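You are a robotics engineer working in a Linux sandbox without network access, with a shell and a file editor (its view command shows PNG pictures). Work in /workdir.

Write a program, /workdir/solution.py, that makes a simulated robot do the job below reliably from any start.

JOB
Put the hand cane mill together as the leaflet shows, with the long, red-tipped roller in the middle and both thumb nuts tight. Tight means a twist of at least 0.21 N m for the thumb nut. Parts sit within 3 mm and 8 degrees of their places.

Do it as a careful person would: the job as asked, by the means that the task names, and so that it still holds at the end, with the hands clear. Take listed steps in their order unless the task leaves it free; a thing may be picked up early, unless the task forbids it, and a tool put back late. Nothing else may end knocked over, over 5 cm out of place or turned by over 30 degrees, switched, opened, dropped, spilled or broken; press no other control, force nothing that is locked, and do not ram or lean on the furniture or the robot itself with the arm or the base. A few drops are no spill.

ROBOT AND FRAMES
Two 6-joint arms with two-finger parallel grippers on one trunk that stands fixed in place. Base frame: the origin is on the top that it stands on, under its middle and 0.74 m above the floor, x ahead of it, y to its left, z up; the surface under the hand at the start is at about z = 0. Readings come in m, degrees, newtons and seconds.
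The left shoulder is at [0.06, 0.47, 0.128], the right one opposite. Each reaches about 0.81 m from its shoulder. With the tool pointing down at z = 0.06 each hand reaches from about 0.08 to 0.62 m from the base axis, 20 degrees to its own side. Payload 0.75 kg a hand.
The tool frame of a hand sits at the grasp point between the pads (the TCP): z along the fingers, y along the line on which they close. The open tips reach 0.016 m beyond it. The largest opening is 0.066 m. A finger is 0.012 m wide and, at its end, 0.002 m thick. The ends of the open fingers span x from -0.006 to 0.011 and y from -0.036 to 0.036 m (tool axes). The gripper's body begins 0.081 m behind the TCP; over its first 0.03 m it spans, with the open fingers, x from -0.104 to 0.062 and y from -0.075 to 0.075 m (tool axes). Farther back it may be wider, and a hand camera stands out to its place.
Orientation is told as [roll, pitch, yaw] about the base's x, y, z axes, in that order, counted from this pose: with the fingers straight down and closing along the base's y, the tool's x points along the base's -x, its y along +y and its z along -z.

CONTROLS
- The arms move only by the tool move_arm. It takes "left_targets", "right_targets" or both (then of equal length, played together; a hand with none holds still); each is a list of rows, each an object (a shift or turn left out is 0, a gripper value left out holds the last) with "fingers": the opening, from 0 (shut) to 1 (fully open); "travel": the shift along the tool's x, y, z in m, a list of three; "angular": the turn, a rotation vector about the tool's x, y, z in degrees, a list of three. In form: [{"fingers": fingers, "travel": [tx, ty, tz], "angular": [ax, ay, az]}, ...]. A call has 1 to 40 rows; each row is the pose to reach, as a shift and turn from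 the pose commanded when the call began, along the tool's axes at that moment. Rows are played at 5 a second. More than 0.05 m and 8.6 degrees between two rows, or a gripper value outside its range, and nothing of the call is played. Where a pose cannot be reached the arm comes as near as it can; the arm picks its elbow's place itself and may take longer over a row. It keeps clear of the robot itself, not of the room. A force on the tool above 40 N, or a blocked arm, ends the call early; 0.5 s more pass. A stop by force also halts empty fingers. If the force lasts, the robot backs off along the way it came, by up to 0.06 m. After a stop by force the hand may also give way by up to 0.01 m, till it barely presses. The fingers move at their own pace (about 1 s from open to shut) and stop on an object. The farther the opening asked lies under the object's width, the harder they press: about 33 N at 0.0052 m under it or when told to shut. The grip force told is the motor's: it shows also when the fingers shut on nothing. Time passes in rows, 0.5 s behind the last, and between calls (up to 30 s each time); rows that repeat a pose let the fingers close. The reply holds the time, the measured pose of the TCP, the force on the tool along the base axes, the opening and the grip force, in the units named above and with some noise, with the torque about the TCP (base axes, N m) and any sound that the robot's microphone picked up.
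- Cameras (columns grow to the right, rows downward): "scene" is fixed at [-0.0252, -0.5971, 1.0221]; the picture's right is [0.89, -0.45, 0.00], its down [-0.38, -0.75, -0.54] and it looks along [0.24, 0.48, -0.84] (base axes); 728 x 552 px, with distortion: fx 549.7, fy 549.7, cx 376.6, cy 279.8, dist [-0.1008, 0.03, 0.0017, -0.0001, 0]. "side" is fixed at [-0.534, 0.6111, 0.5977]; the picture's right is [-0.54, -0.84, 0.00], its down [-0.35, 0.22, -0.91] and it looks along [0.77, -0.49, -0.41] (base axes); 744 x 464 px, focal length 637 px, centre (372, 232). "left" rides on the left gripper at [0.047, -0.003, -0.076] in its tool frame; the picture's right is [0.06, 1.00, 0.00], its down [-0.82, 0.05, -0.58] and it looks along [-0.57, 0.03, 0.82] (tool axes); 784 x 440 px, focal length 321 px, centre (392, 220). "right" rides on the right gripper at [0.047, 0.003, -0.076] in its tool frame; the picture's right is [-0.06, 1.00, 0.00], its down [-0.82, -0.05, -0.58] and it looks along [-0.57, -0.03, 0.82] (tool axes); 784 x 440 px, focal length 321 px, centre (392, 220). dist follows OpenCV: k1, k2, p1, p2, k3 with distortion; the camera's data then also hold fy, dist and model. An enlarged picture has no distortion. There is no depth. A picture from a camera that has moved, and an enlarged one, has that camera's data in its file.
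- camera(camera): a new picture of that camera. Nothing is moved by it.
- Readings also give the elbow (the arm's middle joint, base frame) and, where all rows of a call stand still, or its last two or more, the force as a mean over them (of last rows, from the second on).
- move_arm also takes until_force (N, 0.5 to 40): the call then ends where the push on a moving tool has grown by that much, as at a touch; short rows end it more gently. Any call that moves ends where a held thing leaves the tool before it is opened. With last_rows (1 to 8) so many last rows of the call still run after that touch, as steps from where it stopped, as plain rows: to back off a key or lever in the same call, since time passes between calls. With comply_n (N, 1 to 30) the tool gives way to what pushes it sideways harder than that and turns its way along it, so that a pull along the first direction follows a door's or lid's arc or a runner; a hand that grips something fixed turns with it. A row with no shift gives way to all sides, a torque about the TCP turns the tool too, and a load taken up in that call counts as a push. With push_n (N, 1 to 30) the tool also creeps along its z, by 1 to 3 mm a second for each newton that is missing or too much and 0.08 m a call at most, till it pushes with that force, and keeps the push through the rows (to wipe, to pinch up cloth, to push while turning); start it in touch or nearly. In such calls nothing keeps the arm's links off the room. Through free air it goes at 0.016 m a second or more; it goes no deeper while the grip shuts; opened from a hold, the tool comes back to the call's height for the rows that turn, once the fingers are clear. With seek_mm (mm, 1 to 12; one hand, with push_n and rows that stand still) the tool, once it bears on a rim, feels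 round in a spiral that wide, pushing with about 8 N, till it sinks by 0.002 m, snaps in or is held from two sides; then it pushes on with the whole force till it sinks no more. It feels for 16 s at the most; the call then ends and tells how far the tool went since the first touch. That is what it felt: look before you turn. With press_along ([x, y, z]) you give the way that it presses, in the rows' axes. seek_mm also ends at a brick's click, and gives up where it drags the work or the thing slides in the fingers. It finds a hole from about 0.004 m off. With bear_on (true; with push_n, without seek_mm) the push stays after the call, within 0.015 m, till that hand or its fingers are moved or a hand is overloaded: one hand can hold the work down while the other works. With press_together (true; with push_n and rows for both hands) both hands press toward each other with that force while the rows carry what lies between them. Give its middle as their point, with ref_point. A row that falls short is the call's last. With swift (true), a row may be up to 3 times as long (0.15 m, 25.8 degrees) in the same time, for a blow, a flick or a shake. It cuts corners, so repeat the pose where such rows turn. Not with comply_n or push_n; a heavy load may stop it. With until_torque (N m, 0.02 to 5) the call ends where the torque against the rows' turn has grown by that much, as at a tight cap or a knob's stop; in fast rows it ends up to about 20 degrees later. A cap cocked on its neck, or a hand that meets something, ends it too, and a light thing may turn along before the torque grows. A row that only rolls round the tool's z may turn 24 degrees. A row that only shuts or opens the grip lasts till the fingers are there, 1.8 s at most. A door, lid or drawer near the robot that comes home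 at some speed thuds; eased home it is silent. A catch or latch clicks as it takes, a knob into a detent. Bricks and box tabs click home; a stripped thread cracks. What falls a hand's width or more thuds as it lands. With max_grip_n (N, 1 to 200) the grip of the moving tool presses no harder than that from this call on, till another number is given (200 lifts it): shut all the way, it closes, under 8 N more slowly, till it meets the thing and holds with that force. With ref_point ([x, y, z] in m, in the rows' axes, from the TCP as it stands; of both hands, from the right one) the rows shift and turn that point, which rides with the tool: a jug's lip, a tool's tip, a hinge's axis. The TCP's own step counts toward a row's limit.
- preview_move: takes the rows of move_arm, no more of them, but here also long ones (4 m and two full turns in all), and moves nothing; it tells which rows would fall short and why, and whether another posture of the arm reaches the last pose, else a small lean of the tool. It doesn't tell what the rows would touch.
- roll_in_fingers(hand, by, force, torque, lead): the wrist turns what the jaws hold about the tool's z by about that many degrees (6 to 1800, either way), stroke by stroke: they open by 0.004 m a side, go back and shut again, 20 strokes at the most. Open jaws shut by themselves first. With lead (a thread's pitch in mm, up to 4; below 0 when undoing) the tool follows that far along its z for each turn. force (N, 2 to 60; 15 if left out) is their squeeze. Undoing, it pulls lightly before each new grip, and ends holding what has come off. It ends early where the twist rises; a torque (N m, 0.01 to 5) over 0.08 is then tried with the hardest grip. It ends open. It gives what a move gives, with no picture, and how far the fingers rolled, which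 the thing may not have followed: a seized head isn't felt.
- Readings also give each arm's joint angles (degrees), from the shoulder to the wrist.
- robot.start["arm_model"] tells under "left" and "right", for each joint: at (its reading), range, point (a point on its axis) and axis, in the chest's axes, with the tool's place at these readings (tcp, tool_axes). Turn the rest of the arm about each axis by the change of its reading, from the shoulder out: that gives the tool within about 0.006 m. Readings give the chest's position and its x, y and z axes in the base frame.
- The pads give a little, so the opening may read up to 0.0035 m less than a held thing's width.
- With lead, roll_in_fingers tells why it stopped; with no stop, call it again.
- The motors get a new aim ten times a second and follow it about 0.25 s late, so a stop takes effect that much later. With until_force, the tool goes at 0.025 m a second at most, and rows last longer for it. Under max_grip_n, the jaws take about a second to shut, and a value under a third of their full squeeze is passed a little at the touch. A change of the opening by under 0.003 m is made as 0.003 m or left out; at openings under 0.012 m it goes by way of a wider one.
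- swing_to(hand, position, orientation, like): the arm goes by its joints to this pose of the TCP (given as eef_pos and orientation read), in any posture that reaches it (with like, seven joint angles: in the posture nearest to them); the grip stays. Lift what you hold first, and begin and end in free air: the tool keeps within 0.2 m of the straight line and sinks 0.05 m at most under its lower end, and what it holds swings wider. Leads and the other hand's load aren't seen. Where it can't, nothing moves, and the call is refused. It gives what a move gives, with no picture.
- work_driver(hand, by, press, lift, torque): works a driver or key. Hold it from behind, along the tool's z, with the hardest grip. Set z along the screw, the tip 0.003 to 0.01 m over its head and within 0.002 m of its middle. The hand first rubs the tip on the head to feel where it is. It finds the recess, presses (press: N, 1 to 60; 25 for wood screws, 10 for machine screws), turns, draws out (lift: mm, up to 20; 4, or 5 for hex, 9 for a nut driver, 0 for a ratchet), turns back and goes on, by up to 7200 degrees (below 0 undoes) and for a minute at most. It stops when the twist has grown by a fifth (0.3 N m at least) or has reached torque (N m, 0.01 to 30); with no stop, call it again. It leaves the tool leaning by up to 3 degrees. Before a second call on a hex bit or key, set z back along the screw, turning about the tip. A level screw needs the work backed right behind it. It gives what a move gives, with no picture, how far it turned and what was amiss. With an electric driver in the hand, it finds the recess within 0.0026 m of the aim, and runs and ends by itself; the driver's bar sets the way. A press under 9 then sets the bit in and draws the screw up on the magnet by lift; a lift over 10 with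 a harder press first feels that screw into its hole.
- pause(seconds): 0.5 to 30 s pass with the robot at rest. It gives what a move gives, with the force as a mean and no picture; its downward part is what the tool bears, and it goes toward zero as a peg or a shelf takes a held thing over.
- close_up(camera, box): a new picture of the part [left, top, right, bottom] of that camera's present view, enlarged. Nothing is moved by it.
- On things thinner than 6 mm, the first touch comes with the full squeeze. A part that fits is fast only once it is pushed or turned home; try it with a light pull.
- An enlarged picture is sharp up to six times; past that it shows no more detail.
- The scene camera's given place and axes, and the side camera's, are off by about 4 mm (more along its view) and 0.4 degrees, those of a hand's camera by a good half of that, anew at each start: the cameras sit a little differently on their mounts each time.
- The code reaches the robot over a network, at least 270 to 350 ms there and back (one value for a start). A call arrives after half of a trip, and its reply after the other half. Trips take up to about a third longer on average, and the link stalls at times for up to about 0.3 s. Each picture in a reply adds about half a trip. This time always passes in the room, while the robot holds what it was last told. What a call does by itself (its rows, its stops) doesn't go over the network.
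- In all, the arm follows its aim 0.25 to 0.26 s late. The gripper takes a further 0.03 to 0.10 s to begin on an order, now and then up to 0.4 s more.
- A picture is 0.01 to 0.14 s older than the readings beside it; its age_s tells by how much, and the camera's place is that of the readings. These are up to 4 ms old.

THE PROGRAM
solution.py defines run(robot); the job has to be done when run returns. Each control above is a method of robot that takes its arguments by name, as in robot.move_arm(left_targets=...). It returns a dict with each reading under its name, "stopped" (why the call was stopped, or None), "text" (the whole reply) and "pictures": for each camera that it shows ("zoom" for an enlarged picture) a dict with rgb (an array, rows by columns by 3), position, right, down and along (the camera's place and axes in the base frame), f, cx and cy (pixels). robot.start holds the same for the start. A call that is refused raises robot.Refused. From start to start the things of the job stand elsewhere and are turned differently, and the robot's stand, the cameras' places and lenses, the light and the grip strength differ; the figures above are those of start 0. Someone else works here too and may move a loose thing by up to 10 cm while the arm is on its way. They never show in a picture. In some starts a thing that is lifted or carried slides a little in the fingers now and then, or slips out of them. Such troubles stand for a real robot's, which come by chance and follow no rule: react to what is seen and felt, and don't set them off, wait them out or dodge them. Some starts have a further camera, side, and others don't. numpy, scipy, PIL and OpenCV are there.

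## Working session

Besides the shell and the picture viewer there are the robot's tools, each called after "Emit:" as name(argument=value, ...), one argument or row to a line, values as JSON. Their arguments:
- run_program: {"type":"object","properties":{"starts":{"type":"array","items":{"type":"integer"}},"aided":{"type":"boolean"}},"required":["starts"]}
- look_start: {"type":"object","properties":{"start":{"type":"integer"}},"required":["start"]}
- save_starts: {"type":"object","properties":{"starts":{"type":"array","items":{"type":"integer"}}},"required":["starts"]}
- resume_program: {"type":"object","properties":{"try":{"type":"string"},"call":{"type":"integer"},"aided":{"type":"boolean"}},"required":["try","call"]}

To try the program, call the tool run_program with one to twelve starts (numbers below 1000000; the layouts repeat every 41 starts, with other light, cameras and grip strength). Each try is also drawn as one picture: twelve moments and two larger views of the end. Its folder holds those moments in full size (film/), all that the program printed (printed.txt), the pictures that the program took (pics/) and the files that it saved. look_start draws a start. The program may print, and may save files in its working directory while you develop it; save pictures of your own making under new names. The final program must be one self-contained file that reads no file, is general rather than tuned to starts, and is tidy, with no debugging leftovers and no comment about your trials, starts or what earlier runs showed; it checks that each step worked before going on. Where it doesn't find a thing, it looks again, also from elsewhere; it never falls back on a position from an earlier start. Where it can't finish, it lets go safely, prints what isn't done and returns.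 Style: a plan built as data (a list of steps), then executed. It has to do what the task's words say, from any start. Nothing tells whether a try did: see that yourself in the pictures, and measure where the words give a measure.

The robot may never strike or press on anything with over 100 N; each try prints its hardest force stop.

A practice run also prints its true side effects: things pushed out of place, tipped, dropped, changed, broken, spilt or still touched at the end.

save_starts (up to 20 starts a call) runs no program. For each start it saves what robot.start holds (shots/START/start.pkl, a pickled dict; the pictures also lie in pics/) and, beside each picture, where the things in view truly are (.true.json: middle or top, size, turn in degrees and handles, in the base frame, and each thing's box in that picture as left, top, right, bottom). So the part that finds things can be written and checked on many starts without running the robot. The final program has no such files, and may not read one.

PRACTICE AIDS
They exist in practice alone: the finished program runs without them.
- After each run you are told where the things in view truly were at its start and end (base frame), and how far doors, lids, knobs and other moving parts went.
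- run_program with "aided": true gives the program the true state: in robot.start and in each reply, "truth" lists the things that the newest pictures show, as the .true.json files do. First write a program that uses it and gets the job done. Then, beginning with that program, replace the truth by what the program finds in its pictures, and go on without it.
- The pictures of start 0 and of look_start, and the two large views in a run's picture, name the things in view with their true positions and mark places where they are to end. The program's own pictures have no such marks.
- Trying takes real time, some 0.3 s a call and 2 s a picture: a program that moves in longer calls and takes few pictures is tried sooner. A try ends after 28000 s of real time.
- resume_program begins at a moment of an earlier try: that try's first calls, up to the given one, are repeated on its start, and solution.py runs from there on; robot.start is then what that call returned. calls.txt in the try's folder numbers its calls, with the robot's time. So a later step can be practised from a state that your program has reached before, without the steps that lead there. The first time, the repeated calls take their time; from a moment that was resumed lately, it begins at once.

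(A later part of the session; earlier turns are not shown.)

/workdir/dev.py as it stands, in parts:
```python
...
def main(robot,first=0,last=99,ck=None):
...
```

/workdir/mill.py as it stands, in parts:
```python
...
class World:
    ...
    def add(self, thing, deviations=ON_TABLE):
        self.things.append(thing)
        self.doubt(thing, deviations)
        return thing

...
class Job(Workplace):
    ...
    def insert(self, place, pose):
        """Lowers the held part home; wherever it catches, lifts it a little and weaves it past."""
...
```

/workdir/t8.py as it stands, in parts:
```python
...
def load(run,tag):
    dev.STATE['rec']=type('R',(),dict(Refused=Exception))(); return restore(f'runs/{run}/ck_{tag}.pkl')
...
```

Emit:
run_program(
  starts=[30,31,32,33,34,35,36,37,38,39],
)

```text
start 30: the program ran to its end; ended at 2434 s after 865 calls; force stops 0; side effects: none; picture: runs/051_start30/film.png
truly, at the start (base frame, m): bronze bush middle [0.243, 0.133, 0.009], turned -29.0 degrees; short roller middle [0.312, 0.36, 0.064], turned 172.0 degrees; gear middle [0.538, -0.326, 0.011], turned -120.0 degrees; bronze bush middle [0.117, 0.242, 0.009], turned 4.0 degrees; long roller middle [0.284, 0.209, 0.075], turned -118.0 degrees; gear middle [0.11, -0.138, 0.011], turned -2.0 degrees; bronze bush middle [0.296, 0.464, 0.009], turned 98.0 degrees; short roller middle [0.534, 0.395, 0.064], turned 16.0 degrees; gear middle [0.217, -0.49, 0.011], turned 44.0 degrees; spacer tube middle [0.425, 0.175, 0.062], turned -90.0 degrees; spacer tube middle [0.425, 0.125, 0.062], turned -90.0 degrees; bridge plate middle [0.431, -0.103, 0.006], turned 115.0 degrees; crank middle [0.323, -0.339, 0.037], turned 119.0 degrees;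 thumb nut middle [0.412, -0.352, 0.009], turned -132.0 degrees; thumb nut middle [0.092, -0.34, 0.009], turned -8.0 degrees; draining block middle [0.425, 0.265, 0.02], turned -90.0 degrees
truly, at the end (base frame, m): bronze bush middle [0.301, 0.0, 0.118], turned -36.0 degrees; short roller middle [0.3, 0.0, 0.084], turned 134.0 degrees; gear middle [0.301, -0.049, 0.138], turned -90.0 degrees; bronze bush middle [0.301, -0.099, 0.118], turned -111.0 degrees; long roller middle [0.301, -0.05, 0.095], turned -150.0 degrees; gear middle [0.3, -0.099, 0.138], turned -90.0 degrees; bronze bush middle [0.301, -0.049, 0.118], turned -149.0 degrees; short roller middle [0.3, -0.099, 0.084], turned 150.0 degrees; gear middle [0.3, 0.0, 0.138], turned -46.0 degrees; spacer tube middle [0.301, -0.155, 0.07], turned -142.0 degrees; spacer tube middle [0.301, 0.055, 0.07], turned -99.0 degrees; bridge plate middle [0.301, -0.05, 0.115], turned 90.0 degrees; crank middle [0.301, -0.103, 0.184], turned -90.0 degrees; thumb nut middle [0.3, 0.055, 0.13], turned -153.0 degrees; thumb nut middle [0.3, -0.155, 0.13], turned -125.0 degrees
Trying to fit the middle bush: missed the bronze bush
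The mill is together.

start 31: the program ran to its end; ended at 2398 s after 847 calls; force stops 0; side effects: none; picture: runs/051_start31/film.png
truly, at the start (base frame, m): bronze bush middle [0.257, 0.258, 0.009], turned -179.0 degrees; short roller middle [0.309, 0.139, 0.064], turned -27.0 degrees; gear middle [0.267, -0.319, 0.011], turned 32.0 degrees; bronze bush middle [0.299, 0.435, 0.009], turned -86.0 degrees; long roller middle [0.068, -0.072, 0.075], turned 100.0 degrees; gear middle [0.139, -0.148, 0.011], turned -172.0 degrees; bronze bush middle [0.126, 0.185, 0.009], turned 130.0 degrees; short roller middle [0.545, 0.196, 0.024], turned -84.0 degrees; gear middle [0.282, -0.432, 0.011], turned -179.0 degrees; spacer tube middle [0.423, 0.083, 0.062], turned -87.0 degrees; spacer tube middle [0.425, 0.033, 0.062], turned -87.0 degrees; bridge plate middle [0.403, -0.156, 0.006], turned -89.0 degrees; crank middle [0.47, -0.408, 0.037], turned -65.0 degrees; thumb nut middle [0.34, -0.139, 0.009], turned -93.0 degrees; thumb nut middle [0.208, -0.433, 0.009], turned -119.0 degrees; draining block middle [0.418, 0.173, 0.02], turned -87.0 degrees
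truly, at the end (base frame, m): short roller middle [0.25, -0.051, 0.084], turned -59.0 degrees; gear middle [0.25, -0.05, 0.138], turned 60.0 degrees; bronze bush middle [0.25, -0.1, 0.118], turned 172.0 degrees; long roller middle [0.25, -0.1, 0.095], turned 89.0 degrees; gear middle [0.25, -0.149, 0.138], turned 61.0 degrees; bronze bush middle [0.25, -0.149, 0.118], turned 147.0 degrees; short roller middle [0.25, -0.149, 0.084], turned 61.0 degrees; gear middle [0.25, -0.1, 0.138], turned -150.0 degrees; spacer tube middle [0.25, 0.005, 0.07], turned -102.0 degrees; spacer tube middle [0.25, -0.204, 0.07], turned -98.0 degrees; bridge plate middle [0.25, -0.1, 0.115], turned -90.0 degrees; crank middle [0.249, -0.154, 0.183], turned -91.0 degrees; thumb nut middle [0.25, 0.005, 0.13], turned 66.0 degrees; thumb nut middle [0.25, -0.205, 0.13], turned -110.0 degrees
The mill is together.

start 32: the program ran to its end; ended at 2461 s after 889 calls; force stops 0; side effects: none; picture: runs/051_start32/film.png
truly, at the start (base frame, m): bronze bush middle [0.137, 0.12, 0.009], turned -3.0 degrees; short roller middle [0.343, 0.074, 0.064], turned 106.0 degrees; gear middle [0.062, -0.281, 0.011], turned 32.0 degrees; bronze bush middle [0.517, 0.183, 0.009], turned -147.0 degrees; long roller middle [0.302, 0.16, 0.075], turned 0.0 degrees; gear middle [0.501, -0.397, 0.011], turned -2.0 degrees; bronze bush middle [0.296, 0.319, 0.009], turned -144.0 degrees; short roller middle [0.283, 0.254, 0.064], turned 85.0 degrees; gear middle [0.387, -0.318, 0.011], turned -94.0 degrees; spacer tube middle [0.425, 0.075, 0.062], turned -90.0 degrees; spacer tube middle [0.425, 0.025, 0.062], turned -90.0 degrees; bridge plate middle [0.489, -0.164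, 0.006], turned -91.0 degrees; crank middle [0.221, -0.419, 0.037], turned 90.0 degrees; thumb nut middle [0.415, -0.077, 0.009], turned -56.0 degrees; thumb nut middle [0.247, -0.541, 0.009], turned -49.0 degrees; draining block middle [0.425, 0.165, 0.02], turned -90.0 degrees
truly, at the end (base frame, m): bronze bush middle [0.3, -0.199, 0.118], turned 92.0 degrees; short roller middle [0.3, -0.2, 0.084], turned 16.0 degrees; gear middle [0.3, -0.199, 0.138], turned 76.0 degrees; long roller middle [0.3, -0.15, 0.095], turned -90.0 degrees; gear middle [0.3, -0.1, 0.138], turned 31.0 degrees; short roller middle [0.3, -0.101, 0.084], turned 30.0 degrees; gear middle [0.3, -0.15, 0.138], turned -89.0 degrees; spacer tube middle [0.3, -0.045, 0.07], turned -128.0 degrees; spacer tube middle [0.3, -0.255, 0.07], turned -114.0 degrees; bridge plate middle [0.301, -0.149, 0.115], turned -90.0 degrees; crank middle [0.3, -0.203, 0.184], turned -90.0 degrees; thumb nut middle [0.3, -0.045, 0.13], turned -110.0 degrees; thumb nut middle [0.3, -0.255, 0.13], turned -15.0 degrees
The mill is together.

start 33: the program ran to its end; ended at 2297 s after 839 calls; force stops 0; side effects: none; picture: runs/051_start33/film.png
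truly, at the start (base frame, m): bronze bush middle [0.105, -0.013, 0.009], turned -141.0 degrees; short roller middle [0.503, 0.281, 0.064], turned 107.0 degrees; gear middle [0.094, -0.213, 0.011], turned 150.0 degrees; bronze bush middle [0.478, 0.44, 0.009], turned -155.0 degrees; long roller middle [0.419, 0.139, 0.075], turned -140.0 degrees; gear middle [0.236, -0.431, 0.011], turned 168.0 degrees; bronze bush middle [0.537, 0.469, 0.009], turned 80.0 degrees; short roller middle [0.175, 0.333, 0.064], turned 175.0 degrees; gear middle [0.074, -0.334, 0.011], turned -7.0 degrees; spacer tube middle [0.369, 0.248, 0.062], turned -90.0 degrees; spacer tube middle [0.369, 0.198, 0.062], turned -90.0 degrees; bridge plate middle [0.371, -0.098, 0.006], turned -115.0 degrees; crank middle [0.438, -0.315, 0.037], turned -179.0 degrees; thumb nut middle [0.109, -0.117, 0.009], turned 37.0 degrees; thumb nut middle [0.268, -0.339, 0.009], turned 81.0 degrees; draining block middle [0.37, 0.338, 0.02], turned -90.0 degrees
truly, at the end (base frame, m): bronze bush middle [0.25, 0.001, 0.118], turned -68.0 degrees; short roller middle [0.25, 0.05, 0.084], turned 60.0 degrees; gear middle [0.25, 0.05, 0.138], turned 61.0 degrees; bronze bush middle [0.251, 0.05, 0.118], turned 150.0 degrees; long roller middle [0.25, 0.0, 0.095], turned 149.0 degrees; gear middle [0.25, 0.0, 0.138], turned 148.0 degrees; bronze bush middle [0.25, -0.049, 0.118], turned -3.0 degrees; short roller middle [0.25, -0.049, 0.084], turned 134.0 degrees; gear middle [0.25, -0.049, 0.138], turned -106.0 degrees; spacer tube middle [0.25, -0.104, 0.07], turned -97.0 degrees; spacer tube middle [0.25, 0.106, 0.07], turned -114.0 degrees; bridge plate middle [0.25, 0.001, 0.115], turned 90.0 degrees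; crank middle [0.25, -0.053, 0.184], turned -91.0 degrees; thumb nut middle [0.25, -0.105, 0.13], turned -110.0 degrees; thumb nut middle [0.25, 0.105, 0.13], turned -64.0 degrees; draining block middle [0.37, 0.339, 0.02], turned -90.0 degrees
Trying to fit the bridge plate: right arm stopped: stopped in row 9 (right hand): the held thing left the tool; the commanded pose is now the measured one
Trying to fit the left thumb nut: missed the thumb nut
The mill is together.

start 34: the program ran to its end; ended at 2475 s after 895 calls; force stops 0; side effects: none; picture: runs/051_start34/film.png
truly, at the start (base frame, m): bronze bush middle [0.314, 0.443, 0.009], turned -47.0 degrees; short roller middle [0.261, 0.25, 0.064], turned 89.0 degrees; gear middle [0.172, 0.107, 0.011], turned -122.0 degrees; bronze bush middle [0.517, 0.314, 0.009], turned 71.0 degrees; long roller middle [0.314, 0.341, 0.075], turned 30.0 degrees; gear middle [0.16, -0.022, 0.011], turned -115.0 degrees; bronze bush middle [0.472, 0.547, 0.009], turned 4.0 degrees; short roller middle [0.565, 0.418, 0.064], turned -115.0 degrees; gear middle [0.319, -0.449, 0.011], turned -92.0 degrees; spacer tube middle [0.425, 0.225, 0.062], turned -90.0 degrees; spacer tube middle [0.425, 0.175, 0.062], turned -90.0 degrees; bridge plate middle [0.409, -0.012, 0.006], turned -91.0 degrees; crank middle [0.505, -0.303, 0.037], turned 99.0 degrees; thumb nut middle [0.098, -0.132, 0.009], turned 158.0 degrees; thumb nut middle [0.25, -0.266, 0.009], turned 59.0 degrees; draining block middle [0.425, 0.315, 0.02], turned -90.0 degrees
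truly, at the end (base frame, m): short roller middle [0.3, 0.05, 0.084], turned 75.0 degrees; gear middle [0.3, 0.049, 0.138], turned 15.0 degrees; long roller middle [0.3, 0.0, 0.095], turned 31.0 degrees; gear middle [0.3, -0.049, 0.138], turned 46.0 degrees; short roller middle [0.3, -0.049, 0.084], turned 166.0 degrees; gear middle [0.301, 0.0, 0.138], turned -29.0 degrees; spacer tube middle [0.3, 0.105, 0.07], turned -127.0 degrees; spacer tube middle [0.301, -0.105, 0.07], turned -155.0 degrees; bridge plate middle [0.301, 0.001, 0.115], turned -90.0 degrees; crank middle [0.301, -0.053, 0.184], turned -89.0 degrees; thumb nut middle [0.3, -0.105, 0.13], turned 24.0 degrees; thumb nut middle [0.3, 0.105, 0.13], turned -60.0 degrees; draining block middle [0.425, 0.315, 0.02], turned -90.0 degrees
Trying to fit the right gear: right arm stopped: stopped in row 21 (right hand): the held thing left the tool; the commanded pose is now the measured one
The mill is together.

start 35: the program ran to its end; ended at 3430 s after 1194 calls; force stops 0; side effects: none; picture: runs/051_start35/film.png
truly, at the start (base frame, m): bronze bush middle [0.133, 0.076, 0.009], turned -94.0 degrees; short roller middle [0.499, 0.112, 0.038], turned 103.0 degrees; gear middle [0.27, -0.531, 0.011], turned -174.0 degrees; bronze bush middle [0.078, 0.094, 0.009], turned 78.0 degrees; long roller middle [0.233, 0.244, 0.075], turned 16.0 degrees; gear middle [0.096, -0.058, 0.011], turned -78.0 degrees; bronze bush middle [0.238, 0.339, 0.009], turned 31.0 degrees; short roller middle [0.525, 0.381, 0.064], turned 175.0 degrees; gear middle [0.413, -0.338, 0.011], turned 65.0 degrees; spacer tube middle [0.375, 0.175, 0.062], turned -90.0 degrees; spacer tube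 middle [0.375, 0.125, 0.062], turned -90.0 degrees; bridge plate middle [0.369, -0.082, 0.006], turned -96.0 degrees; crank middle [0.178, -0.233, 0.037], turned 103.0 degrees; thumb nut middle [0.442, -0.175, 0.009], turned 94.0 degrees; thumb nut middle [0.254, -0.403, 0.009], turned -175.0 degrees; draining block middle [0.375, 0.265, 0.02], turned -90.0 degrees
truly, at the end (base frame, m): bronze bush middle [0.133, 0.076, 0.009], turned -94.0 degrees; short roller middle [0.499, 0.112, 0.038], turned 103.0 degrees; gear middle [0.27, -0.531, 0.011], turned -174.0 degrees; bronze bush middle [0.078, 0.094, 0.009], turned 78.0 degrees; long roller middle [0.25, -0.05, 0.095], turned -15.0 degrees; gear middle [0.096, -0.058, 0.011], turned -78.0 degrees; bronze bush middle [0.238, 0.339, 0.009], turned 31.0 degrees; short roller middle [0.25, -0.001, 0.084], turned 106.0 degrees; gear middle [0.413, -0.338, 0.011], turned 65.0 degrees; spacer tube middle [0.375, 0.175, 0.062], turned -90.0 degrees; spacer tube middle [0.375, 0.125, 0.062], turned -90.0 degrees; bridge plate middle [0.369, -0.082, 0.006], turned -96.0 degrees; crank middle [0.178, -0.233, 0.037], turned 103.0 degrees; thumb nut middle [0.442, -0.175, 0.009], turned 94.0 degrees; thumb nut middle [0.254, -0.403, 0.009], turned -175.0 degrees
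Trying to fit the right roller: cannot find a short roller
Trying to fit the right roller: cannot find a short roller
Trying to fit the right roller: cannot find a short roller
Trying to fit the right roller: cannot find a short roller
Trying to fit the right roller: cannot find a short roller
Trying to fit the right roller: cannot find a short roller
Trying to fit the right roller: cannot find a short roller
Trying to fit the right roller: cannot find a short roller
Trying to fit the right roller: cannot find a short roller
Not done: fit the right roller; fit the left spacer tube; fit the right spacer tube; fit the bridge plate; fit the left thumb nut; tighten the left thumb nut; fit the right thumb nut; tighten the right thumb nut; fit the middle bush; fit the left bush; fit the right bush; fit the middle gear; fit the left gear; fit the right gear; fit the crank; take the hands away

start 36: the program ran to its end; ended at 2516 s after 918 calls; force stops 0; side effects: none; picture: runs/051_start36/film.png
truly, at the start (base frame, m): bronze bush middle [0.499, 0.063, 0.009], turned -131.0 degrees; short roller middle [0.265, 0.14, 0.064], turned 161.0 degrees; gear middle [0.424, -0.456, 0.011], turned -84.0 degrees; bronze bush middle [0.302, 0.031, 0.009], turned -130.0 degrees; long roller middle [0.195, 0.232, 0.075], turned 29.0 degrees; gear middle [0.138, -0.613, 0.011], turned -84.0 degrees; bronze bush middle [0.157, 0.299, 0.009], turned -115.0 degrees; short roller middle [0.644, 0.222, 0.064], turned -170.0 degrees; gear middle [0.368, -0.336, 0.011], turned -160.0 degrees; spacer tube middle [0.425, 0.075, 0.062], turned -90.0 degrees; spacer tube middle [0.425, 0.025, 0.062], turned -90.0 degrees; bridge plate middle [0.159, -0.097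, 0.006], turned -72.0 degrees; crank middle [0.446, -0.247, 0.037], turned 18.0 degrees; thumb nut middle [0.461, -0.128, 0.009], turned -38.0 degrees; thumb nut middle [0.208, -0.438, 0.009], turned -16.0 degrees; draining block middle [0.425, 0.165, 0.02], turned -90.0 degrees
truly, at the end (base frame, m): bronze bush middle [0.3, -0.199, 0.118], turned 146.0 degrees; short roller middle [0.3, -0.101, 0.084], turned 90.0 degrees; gear middle [0.3, -0.15, 0.138], turned -29.0 degrees; bronze bush middle [0.3, -0.1, 0.118], turned -164.0 degrees; long roller middle [0.3, -0.15, 0.095], turned -30.0 degrees; gear middle [0.3, -0.199, 0.138], turned 46.0 degrees; bronze bush middle [0.3, -0.15, 0.118], turned -156.0 degrees; short roller middle [0.3, -0.199, 0.084], turned 105.0 degrees; gear middle [0.3, -0.1, 0.138], turned -90.0 degrees; spacer tube middle [0.3, -0.045, 0.07], turned -120.0 degrees; spacer tube middle [0.3, -0.255, 0.07], turned -155.0 degrees; bridge plate middle [0.301, -0.15, 0.115], turned -90.0 degrees; crank middle [0.3, -0.204, 0.183], turned -90.0 degrees; thumb nut middle [0.3, -0.045, 0.13], turned -90.0 degrees; thumb nut middle [0.3, -0.255, 0.13], turned -20.0 degrees
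The mill is together.

start 37: the program ran to its end; ended at 1295 s after 476 calls; force stops 0; side effects: none; picture: runs/051_start37/film.png
truly, at the start (base frame, m): bronze bush middle [0.122, 0.077, 0.009], turned 63.0 degrees; short roller middle [0.317, 0.441, 0.064], turned 10.0 degrees; gear middle [0.223, -0.177, 0.011], turned 177.0 degrees; bronze bush middle [0.153, 0.188, 0.009], turned 165.0 degrees; long roller middle [0.219, 0.262, 0.075], turned 85.0 degrees; gear middle [0.072, -0.276, 0.011], turned 47.0 degrees; bronze bush middle [0.254, 0.34, 0.009], turned 111.0 degrees; short roller middle [0.525, 0.426, 0.064], turned -97.0 degrees; gear middle [0.232, -0.347, 0.011], turned -45.0 degrees; spacer tube middle [0.425, 0.275, 0.062], turned -90.0 degrees; spacer tube middle [0.425, 0.225, 0.062], turned -90.0 degrees; bridge plate middle [0.47, 0.039, 0.006], turned -83.0 degrees; crank middle [0.459, -0.248, 0.037], turned 99.0 degrees; thumb nut middle [0.219, 0.093, 0.009], turned -83.0 degrees; thumb nut middle [0.107, -0.188, 0.009], turned -161.0 degrees; draining block middle [0.425, 0.365, 0.02], turned -90.0 degrees
truly, at the end (base frame, m): bronze bush middle [0.511, 0.466, 0.009], turned 58.0 degrees; short roller middle [0.3, 0.1, 0.084], turned -45.0 degrees; gear middle [0.223, -0.177, 0.011], turned 177.0 degrees; bronze bush middle [0.138, 0.274, 0.009], turned 163.0 degrees; long roller middle [0.3, 0.05, 0.095], turned 75.0 degrees; gear middle [0.072, -0.276, 0.011], turned 47.0 degrees; bronze bush middle [0.254, 0.34, 0.009], turned 111.0 degrees; short roller middle [0.3, 0.0, 0.084], turned -165.0 degrees; gear middle [0.232, -0.347, 0.011], turned -45.0 degrees; spacer tube middle [0.301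, -0.055, 0.07], turned 152.0 degrees; spacer tube middle [0.3, 0.155, 0.07], turned -116.0 degrees; bridge plate middle [0.301, 0.049, 0.115], turned -90.0 degrees; crank middle [0.459, -0.248, 0.037], turned 99.0 degrees; thumb nut middle [0.219, 0.093, 0.009], turned -83.0 degrees; thumb nut middle [0.3, 0.155, 0.13], turned -155.0 degrees; draining block middle [0.425, 0.365, 0.02], turned -90.0 degrees
Trying to fit the right thumb nut: missed the bronze bush
Trying to fit the right thumb nut: cannot get at a thumb nut
Trying to fit the right thumb nut: cannot get at a thumb nut
Trying to fit the right thumb nut: cannot get at a thumb nut
Trying to fit the right thumb nut: cannot get at a thumb nut
Trying to fit the right thumb nut: cannot get at a thumb nut
Trying to fit the right thumb nut: cannot get at a thumb nut
Trying to fit the right thumb nut: cannot get at a thumb nut
Trying to fit the right thumb nut: cannot get at a thumb nut
Not done: fit the right thumb nut; tighten the right thumb nut; fit the middle bush; fit the left bush; fit the right bush; fit the middle gear; fit the left gear; fit the right gear; fit the crank; take the hands away

start 38: the program ran to its end; ended at 2503 s after 911 calls; force stops 0; side effects: none; picture: runs/051_start38/film.png
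truly, at the start (base frame, m): bronze bush middle [0.115, 0.119, 0.009], turned -2.0 degrees; short roller middle [0.261, 0.123, 0.064], turned 157.0 degrees; gear middle [0.352, -0.495, 0.011], turned -76.0 degrees; bronze bush middle [0.125, -0.078, 0.009], turned -77.0 degrees; long roller middle [0.132, 0.058, 0.075], turned 76.0 degrees; gear middle [0.118, -0.216, 0.011], turned 75.0 degrees; bronze bush middle [0.271, 0.325, 0.009], turned 24.0 degrees; short roller middle [0.58, 0.187, 0.064], turned -121.0 degrees; gear middle [0.13, -0.347, 0.011], turned 99.0 degrees; spacer tube middle [0.39, 0.163, 0.062], turned -92.0 degrees; spacer tube middle [0.388, 0.113, 0.062], turned -92.0 degrees; bridge plate middle [0.31, -0.365, 0.006], turned 7.0 degrees; crank middle [0.402, -0.112, 0.037], turned 129.0 degrees; thumb nut middle [0.398, -0.212, 0.009], turned 52.0 degrees; thumb nut middle [0.213, -0.467, 0.009], turned -179.0 degrees; draining block middle [0.393, 0.253, 0.02], turned -92.0 degrees
truly, at the end (base frame, m): bronze bush middle [0.25, -0.149, 0.118], turned 32.0 degrees; short roller middle [0.25, -0.051, 0.084], turned 135.0 degrees; gear middle [0.25, -0.149, 0.138], turned 30.0 degrees; bronze bush middle [0.251, -0.1, 0.118], turned 178.0 degrees; long roller middle [0.25, -0.1, 0.095], turned -30.0 degrees; gear middle [0.251, -0.1, 0.138], turned -30.0 degrees; short roller middle [0.25, -0.149, 0.084], turned -150.0 degrees; gear middle [0.25, -0.05, 0.138], turned -45.0 degrees; spacer tube middle [0.25, 0.005, 0.07], turned -116.0 degrees; spacer tube middle [0.25, -0.205, 0.07], turned -67.0 degrees; bridge plate middle [0.25, -0.1, 0.115], turned 90.0 degrees; crank middle [0.251, -0.154, 0.183], turned -90.0 degrees;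 thumb nut middle [0.25, 0.005, 0.13], turned 23.0 degrees; thumb nut middle [0.25, -0.205, 0.13], turned -154.0 degrees
Trying to fit the bridge plate: right arm stopped: stopped in row 10 (right hand): the held thing left the tool; the commanded pose is now the measured one
Trying to fit the left bush: the bronze bush is not where it was
Trying to fit the middle gear: right arm stopped: stopped in row 6 (right hand): the held thing left the tool; the commanded pose is now the measured one
Trying to fit the middle gear: right arm stopped: stopped in row 6 (right hand): the held thing left the tool; the commanded pose is now the measured one
The mill is together.

start 39: the program ran to its end; ended at 2257 s after 816 calls; force stops 0; side effects: none; picture: runs/051_start39/film.png
truly, at the start (base frame, m): bronze bush middle [0.273, 0.232, 0.009], turned -162.0 degrees; short roller middle [0.541, 0.178, 0.064], turned -147.0 degrees; gear middle [0.231, -0.3, 0.011], turned -53.0 degrees; bronze bush middle [0.513, 0.354, 0.009], turned -161.0 degrees; long roller middle [0.143, -0.027, 0.075], turned -89.0 degrees; gear middle [0.447, -0.448, 0.011], turned -83.0 degrees; bronze bush middle [0.202, 0.022, 0.009], turned 84.0 degrees; short roller middle [0.504, 0.259, 0.064], turned -180.0 degrees; gear middle [0.116, -0.34, 0.011], turned 26.0 degrees; spacer tube middle [0.406, 0.128, 0.062], turned -92.0 degrees; spacer tube middle [0.404, 0.078, 0.062], turned -92.0 degrees; bridge plate middle [0.452, -0.149, 0.006], turned 87.0 degrees; crank middle [0.441, -0.363, 0.037], turned -24.0 degrees; thumb nut middle [0.309, -0.314, 0.009], turned -68.0 degrees; thumb nut middle [0.255, -0.492, 0.009], turned -111.0 degrees; draining block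 middle [0.41, 0.218, 0.02], turned -92.0 degrees
truly, at the end (base frame, m): bronze bush middle [0.3, -0.15, 0.118], turned -2.0 degrees; short roller middle [0.3, -0.051, 0.084], turned 180.0 degrees; gear middle [0.3, -0.05, 0.138], turned -60.0 degrees; bronze bush middle [0.3, -0.05, 0.118], turned -19.0 degrees; long roller middle [0.3, -0.1, 0.095], turned -149.0 degrees; gear middle [0.3, -0.1, 0.138], turned 29.0 degrees; short roller middle [0.3, -0.15, 0.084], turned 91.0 degrees; gear middle [0.3, -0.15, 0.138], turned 31.0 degrees; spacer tube middle [0.3, 0.004, 0.07], turned -128.0 degrees; spacer tube middle [0.3, -0.205, 0.07], turned 172.0 degrees; bridge plate middle [0.301, -0.1, 0.115], turned 90.0 degrees; crank middle [0.301, -0.153, 0.184], turned -89.0 degrees; thumb nut middle [0.3, 0.005, 0.13], turned -64.0 degrees; thumb nut middle [0.3, -0.205, 0.13], turned -64.0 degrees
The mill is together.
```

Emit:
look_start(
  start=35,
)

```text
t: 0.0
left_eef_pos: [0.3341, 0.252, 0.2757]
left_orientation: [0.5, 0.4, -0.1]
left_contact_force: [0.2, -1.4, 0.6]
left_wrist_torque: [0.01, -0.02, 0.03]
left_finger_gap: 0.0661
left_gripper_force: 0.1
left_joint angles: [38.5, -0.7, 0.0, 81.7, -0.1, 99.6, 38.4]
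left_elbow: [0.1039, 0.435, 0.429]
right_eef_pos: [0.2884, -0.0307, 0.2729]
right_orientation: [-0.6, 0.3, 0.1]
right_contact_force: [-0.3, -0.1, 0.7]
right_wrist_torque: [-0.06, -0.02, 0.0]
right_finger_gap: 0.0661
right_gripper_force: 0.0
right_joint angles: [62.5, 41.6, 0.0, 16.2, 0.1, 122.9, 62.4]
right_elbow: [0.172, -0.254, 0.3128]
chest position: [-0.0001, -0.0001, 0.128]
chest axes: [[1.0, 0.0, 0.0], [0.0, 1.0, 0.0], [0.0, 0.0, 1.0]]
pictures: runs/052_start35/pics/000_scene.png, runs/052_start35/pics/000_right.png, runs/052_start35/pics/000_left.png, runs/052_start35/pics/000_side.png
```

View /workdir/runs/051_start37/film.png

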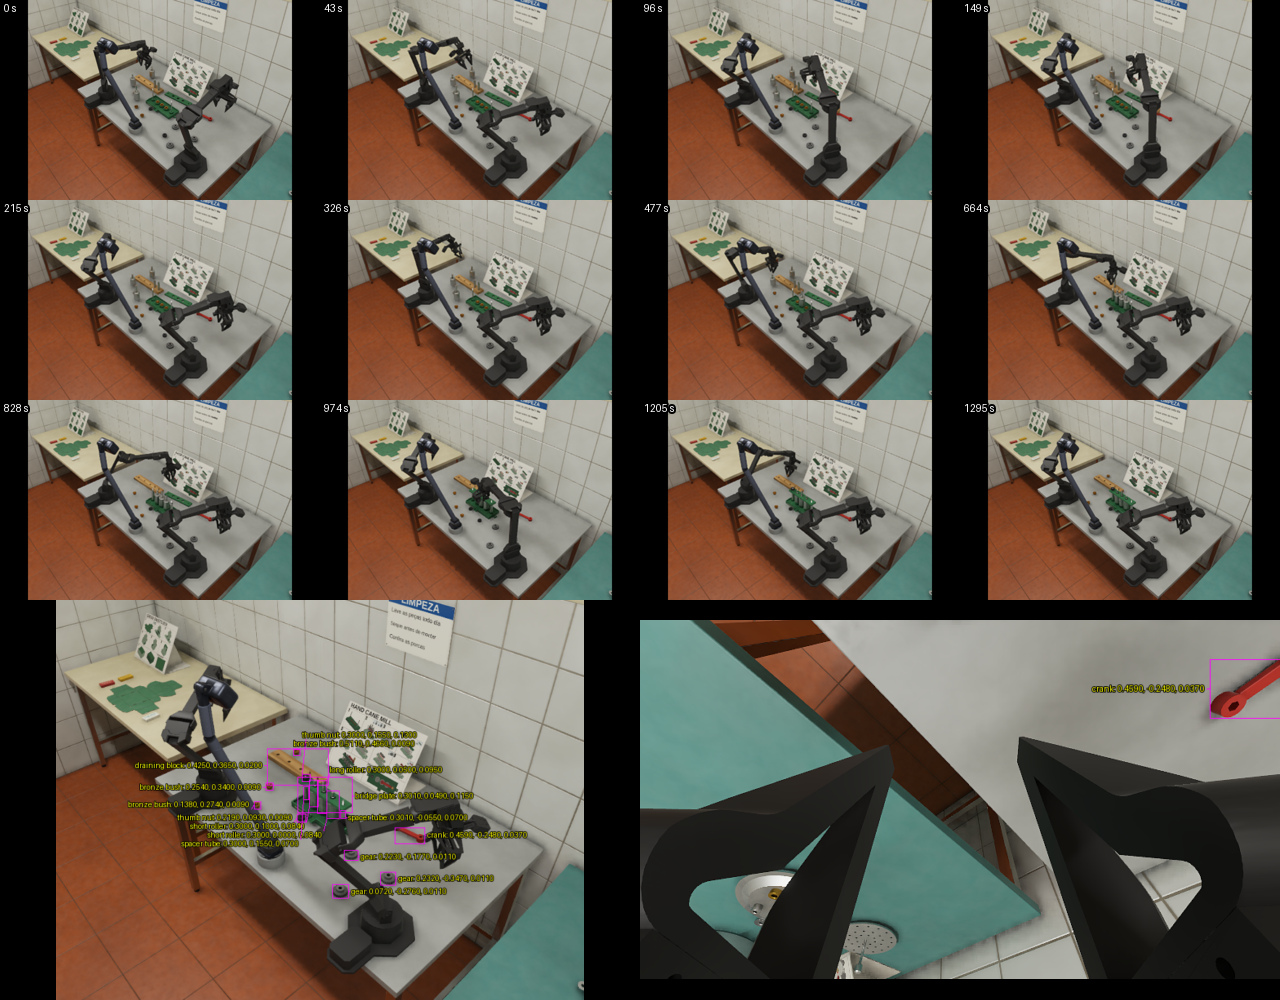

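Emit:
save_starts(
  starts=[30,31,32,33,34,35,36,37,38,39],
)

```text
shots/30: start.pkl, pics/000_scene.true.json, pics/000_right.true.json, pics/000_left.true.json, pics/000_side.true.json
shots/31: start.pkl, pics/000_scene.true.json, pics/000_right.true.json, pics/000_left.true.json, pics/000_side.true.json
shots/32: start.pkl, pics/000_scene.true.json, pics/000_right.true.json, pics/000_left.true.json, pics/000_side.true.json
shots/33: start.pkl, pics/000_scene.true.json, pics/000_right.true.json, pics/000_left.true.json, pics/000_side.true.json
shots/34: start.pkl, pics/000_scene.true.json, pics/000_right.true.json, pics/000_left.true.json, pics/000_side.true.json
shots/35: start.pkl, pics/000_scene.true.json, pics/000_right.true.json, pics/000_left.true.json, pics/000_side.true.json
shots/36: start.pkl, pics/000_scene.true.json, pics/000_right.true.json, pics/000_left.true.json, pics/000_side.true.json
shots/37: start.pkl, pics/000_scene.true.json, pics/000_right.true.json, pics/000_left.true.json, pics/000_side.true.json
shots/38: start.pkl, pics/000_scene.true.json, pics/000_right.true.json, pics/000_left.true.json, pics/000_side.true.json
shots/39: start.pkl, pics/000_scene.true.json, pics/000_right.true.json, pics/000_left.true.json, pics/000_side.true.json
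```

```bash
cd /workdir && python3 - <<'EOF'
import cv2,json,numpy as np
ims=[]
for c in ('scene','side','left'):
    im=cv2.imread(f'shots/35/pics/000_{c}.png'); d=json.load(open(f'shots/35/pics/000_{c}.true.json')); d=d if isinstance(d,list) else d.get('things',d)
    for t in d:
        if t['name'] in('leaflet',) or (t['name']=='short roller' and t['centre'][2]<0.05): print(c,t)
        if t['name']=='short roller' and t['centre'][2]<0.05:
            b=t['box']; x=int((b[0]+b[2])/2); y=int((b[1]+b[3])/2); r=70
            p=cv2.copyMakeBorder(im,r,r,r,r,0)[y:y+2*r,x:x+2*r]; ims.append(cv2.resize(p,(500,500),interpolation=cv2.INTER_CUBIC))
cv2.imwrite('tmp/v.jpg',np.hstack(ims))
EOF
python3 - <<'EOF'
import glob,json
for s in range(40):
    seen=set()
    for f in glob.glob(f'/workdir/shots/{s}/pics/*.true.json'):
        d=json.load(open(f)); d=d if isinstance(d,list) else d.get('things',d)
        for t in d:
            if t['tilt']>3 and t['name']!='leaflet': seen.add((t['name'],tuple(round(v*1000) for v in t['centre']),t['tilt'],t['yaw']))
    if seen: print(s,seen)
EOF
```

```text
scene {'name': 'short roller', 'centre': [0.499, 0.112, 0.038], 'size': [0.048, 0.048, 0.128], 'yaw': 103.0, 'tilt': 70, 'foot_top_z': [-0.015, 0.092], 'box': [454, 184, 483, 207]}
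side {'name': 'short roller', 'centre': [0.499, 0.112, 0.038], 'size': [0.048, 0.048, 0.128], 'yaw': 103.0, 'tilt': 70, 'foot_top_z': [-0.015, 0.092], 'box': [400, 207, 430, 232]}
left {'name': 'short roller', 'centre': [0.499, 0.112, 0.038], 'size': [0.048, 0.048, 0.128], 'yaw': 103.0, 'tilt': 70, 'foot_top_z': [-0.015, 0.092], 'box': [206, 137, 255, 166]}
1 {('short roller', (537, 328, 24), 90, -96.0)}
2 {('long roller', (257, 477, 24), 90, -67.0), ('bronze bush', (205, 496, 12), 69, -131.0)}
6 {('short roller', (547, 357, 24), 90, -89.0), ('long roller', (293, 175, 24), 90, 97.0), ('bronze bush', (192, 446, 9), 180, -66.0)}
7 {('long roller', (286, 236, 24), 90, -103.0)}
9 {('short roller', (324, 570, 24), 90, 78.0), ('short roller', (476, 759, 24), 90, -13.0)}
13 {('short roller', (451, 393, 24), 90, -91.0)}
15 {('long roller', (290, 338, 24), 90, 89.0)}
18 {('short roller', (547, 222, 24), 90, 89.0)}
21 {('long roller', (285, 89, 24), 90, -86.0)}
24 {('short roller', (325, 484, 24), 90, -92.0)}
25 {('long roller', (258, 106, 24), 90, -78.0)}
26 {('short roller', (252, 438, 24), 90, 93.0)}
31 {('short roller', (545, 196, 24), 90, -84.0)}
35 {('short roller', (499, 112, 38), 70, 103.0)}
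```

View /workdir/tmp/v.jpg

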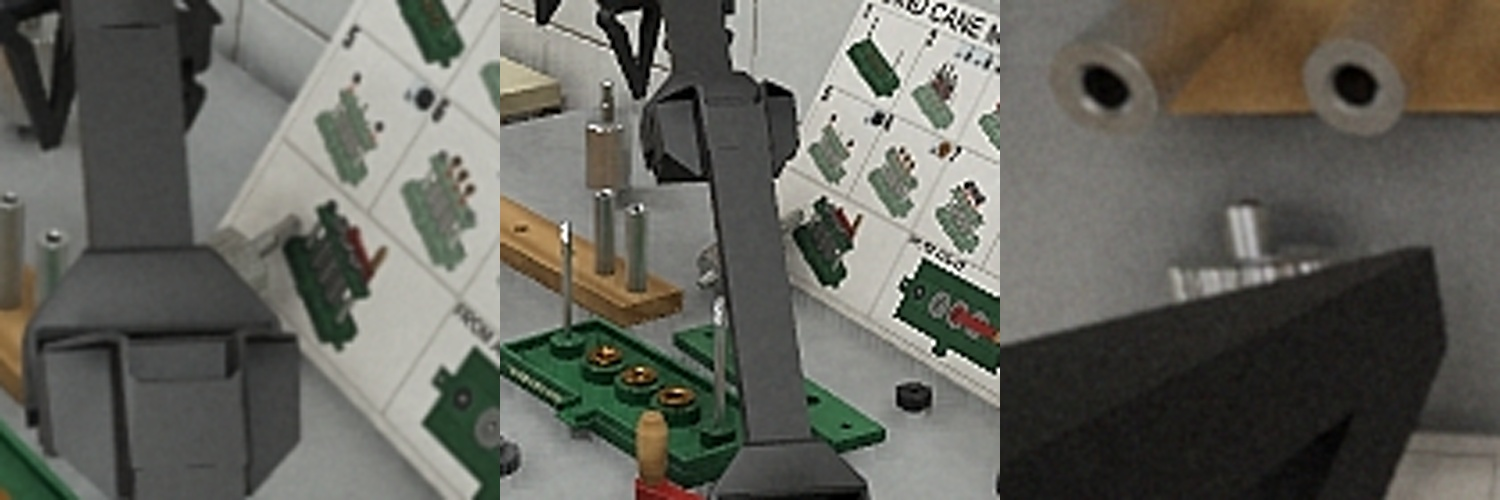

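```bash
cd /workdir && cp solution.py final_051.py && cat > solution.py <<'EOF'
import sys,os; sys.path.insert(0,'/workdir')
import dev
def run(robot):
    n=int(os.getcwd().split('start')[-1])
    dev.main(robot, 0, {35:3,37:3}.get(n,99))
EOF
```

```text
(no output)
```

Emit:
run_program(
  starts=[35,37],
)

```text
start 35: the program ran to its end; ended at 793 s after 273 calls; force stops 0; side effects: none; picture: runs/054_start35/film.png
truly, at the start (base frame, m): bronze bush middle [0.133, 0.076, 0.009], turned -94.0 degrees; short roller middle [0.499, 0.112, 0.038], turned 103.0 degrees; gear middle [0.27, -0.531, 0.011], turned -174.0 degrees; bronze bush middle [0.078, 0.094, 0.009], turned 78.0 degrees; long roller middle [0.233, 0.244, 0.075], turned 16.0 degrees; gear middle [0.096, -0.058, 0.011], turned -78.0 degrees; bronze bush middle [0.238, 0.339, 0.009], turned 31.0 degrees; short roller middle [0.525, 0.381, 0.064], turned 175.0 degrees; gear middle [0.413, -0.338, 0.011], turned 65.0 degrees; spacer tube middle [0.375, 0.175, 0.062], turned -90.0 degrees; spacer tube middle [0.375, 0.125, 0.062], turned -90.0 degrees; bridge plate middle [0.369, -0.082, 0.006], turned -96.0 degrees; crank middle [0.178, -0.233, 0.037], turned 103.0 degrees; thumb nut middle [0.442, -0.175, 0.009], turned 94.0 degrees; thumb nut middle [0.254, -0.403, 0.009], turned -175.0 degrees; draining block middle [0.375, 0.265, 0.02], turned -90.0 degrees
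truly, at the end (base frame, m): bronze bush middle [0.133, 0.076, 0.009], turned -94.0 degrees; short roller middle [0.499, 0.112, 0.038], turned 103.0 degrees; gear middle [0.27, -0.531, 0.011], turned -174.0 degrees; bronze bush middle [0.078, 0.094, 0.009], turned 78.0 degrees; long roller middle [0.233, 0.244, 0.075], turned 16.0 degrees; gear middle [0.096, -0.058, 0.011], turned -78.0 degrees; bronze bush middle [0.238, 0.339, 0.009], turned 31.0 degrees; short roller middle [0.525, 0.381, 0.064], turned 175.0 degrees; gear middle [0.413, -0.338, 0.011], turned 65.0 degrees; spacer tube middle [0.375, 0.175, 0.062], turned -90.0 degrees; spacer tube middle [0.375, 0.125, 0.062], turned -90.0 degrees; bridge plate middle [0.369, -0.082, 0.006], turned -96.0 degrees; crank middle [0.178, -0.233, 0.037], turned 103.0 degrees; thumb nut middle [0.442, -0.175, 0.009], turned 94.0 degrees; thumb nut middle [0.254, -0.403, 0.009], turned -175.0 degrees
DONE
273 calls cpu 199 MB 361

start 37: the program ran to its end; ended at 432 s after 151 calls; force stops 0; side effects: none; picture: runs/054_start37/film.png
truly, at the start (base frame, m): bronze bush middle [0.122, 0.077, 0.009], turned 63.0 degrees; short roller middle [0.317, 0.441, 0.064], turned 10.0 degrees; gear middle [0.223, -0.177, 0.011], turned 177.0 degrees; bronze bush middle [0.153, 0.188, 0.009], turned 165.0 degrees; long roller middle [0.219, 0.262, 0.075], turned 85.0 degrees; gear middle [0.072, -0.276, 0.011], turned 47.0 degrees; bronze bush middle [0.254, 0.34, 0.009], turned 111.0 degrees; short roller middle [0.525, 0.426, 0.064], turned -97.0 degrees; gear middle [0.232, -0.347, 0.011], turned -45.0 degrees; spacer tube middle [0.425, 0.275, 0.062], turned -90.0 degrees; spacer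 tube middle [0.425, 0.225, 0.062], turned -90.0 degrees; bridge plate middle [0.47, 0.039, 0.006], turned -83.0 degrees; crank middle [0.459, -0.248, 0.037], turned 99.0 degrees; thumb nut middle [0.219, 0.093, 0.009], turned -83.0 degrees; thumb nut middle [0.107, -0.188, 0.009], turned -161.0 degrees; draining block middle [0.425, 0.365, 0.02], turned -90.0 degrees
truly, at the end (base frame, m): bronze bush middle [0.122, 0.077, 0.009], turned 63.0 degrees; short roller middle [0.317, 0.441, 0.064], turned 10.0 degrees; gear middle [0.223, -0.177, 0.011], turned 177.0 degrees; bronze bush middle [0.153, 0.188, 0.009], turned 165.0 degrees; long roller middle [0.219, 0.262, 0.075], turned 85.0 degrees; gear middle [0.072, -0.276, 0.011], turned 47.0 degrees; bronze bush middle [0.254, 0.34, 0.009], turned 111.0 degrees; short roller middle [0.525, 0.426, 0.064], turned -97.0 degrees; gear middle [0.232, -0.347, 0.011], turned -45.0 degrees; spacer tube middle [0.425, 0.275, 0.062], turned -90.0 degrees; spacer tube middle [0.425, 0.225, 0.062], turned -90.0 degrees; bridge plate middle [0.47, 0.039, 0.006], turned -83.0 degrees; crank middle [0.459, -0.248, 0.037], turned 99.0 degrees; thumb nut middle [0.219, 0.093, 0.009], turned -83.0 degrees; thumb nut middle [0.107, -0.188, 0.009], turned -161.0 degrees; draining block middle [0.425, 0.365, 0.02], turned -90.0 degrees
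DONE
151 calls cpu 103 MB 345
```

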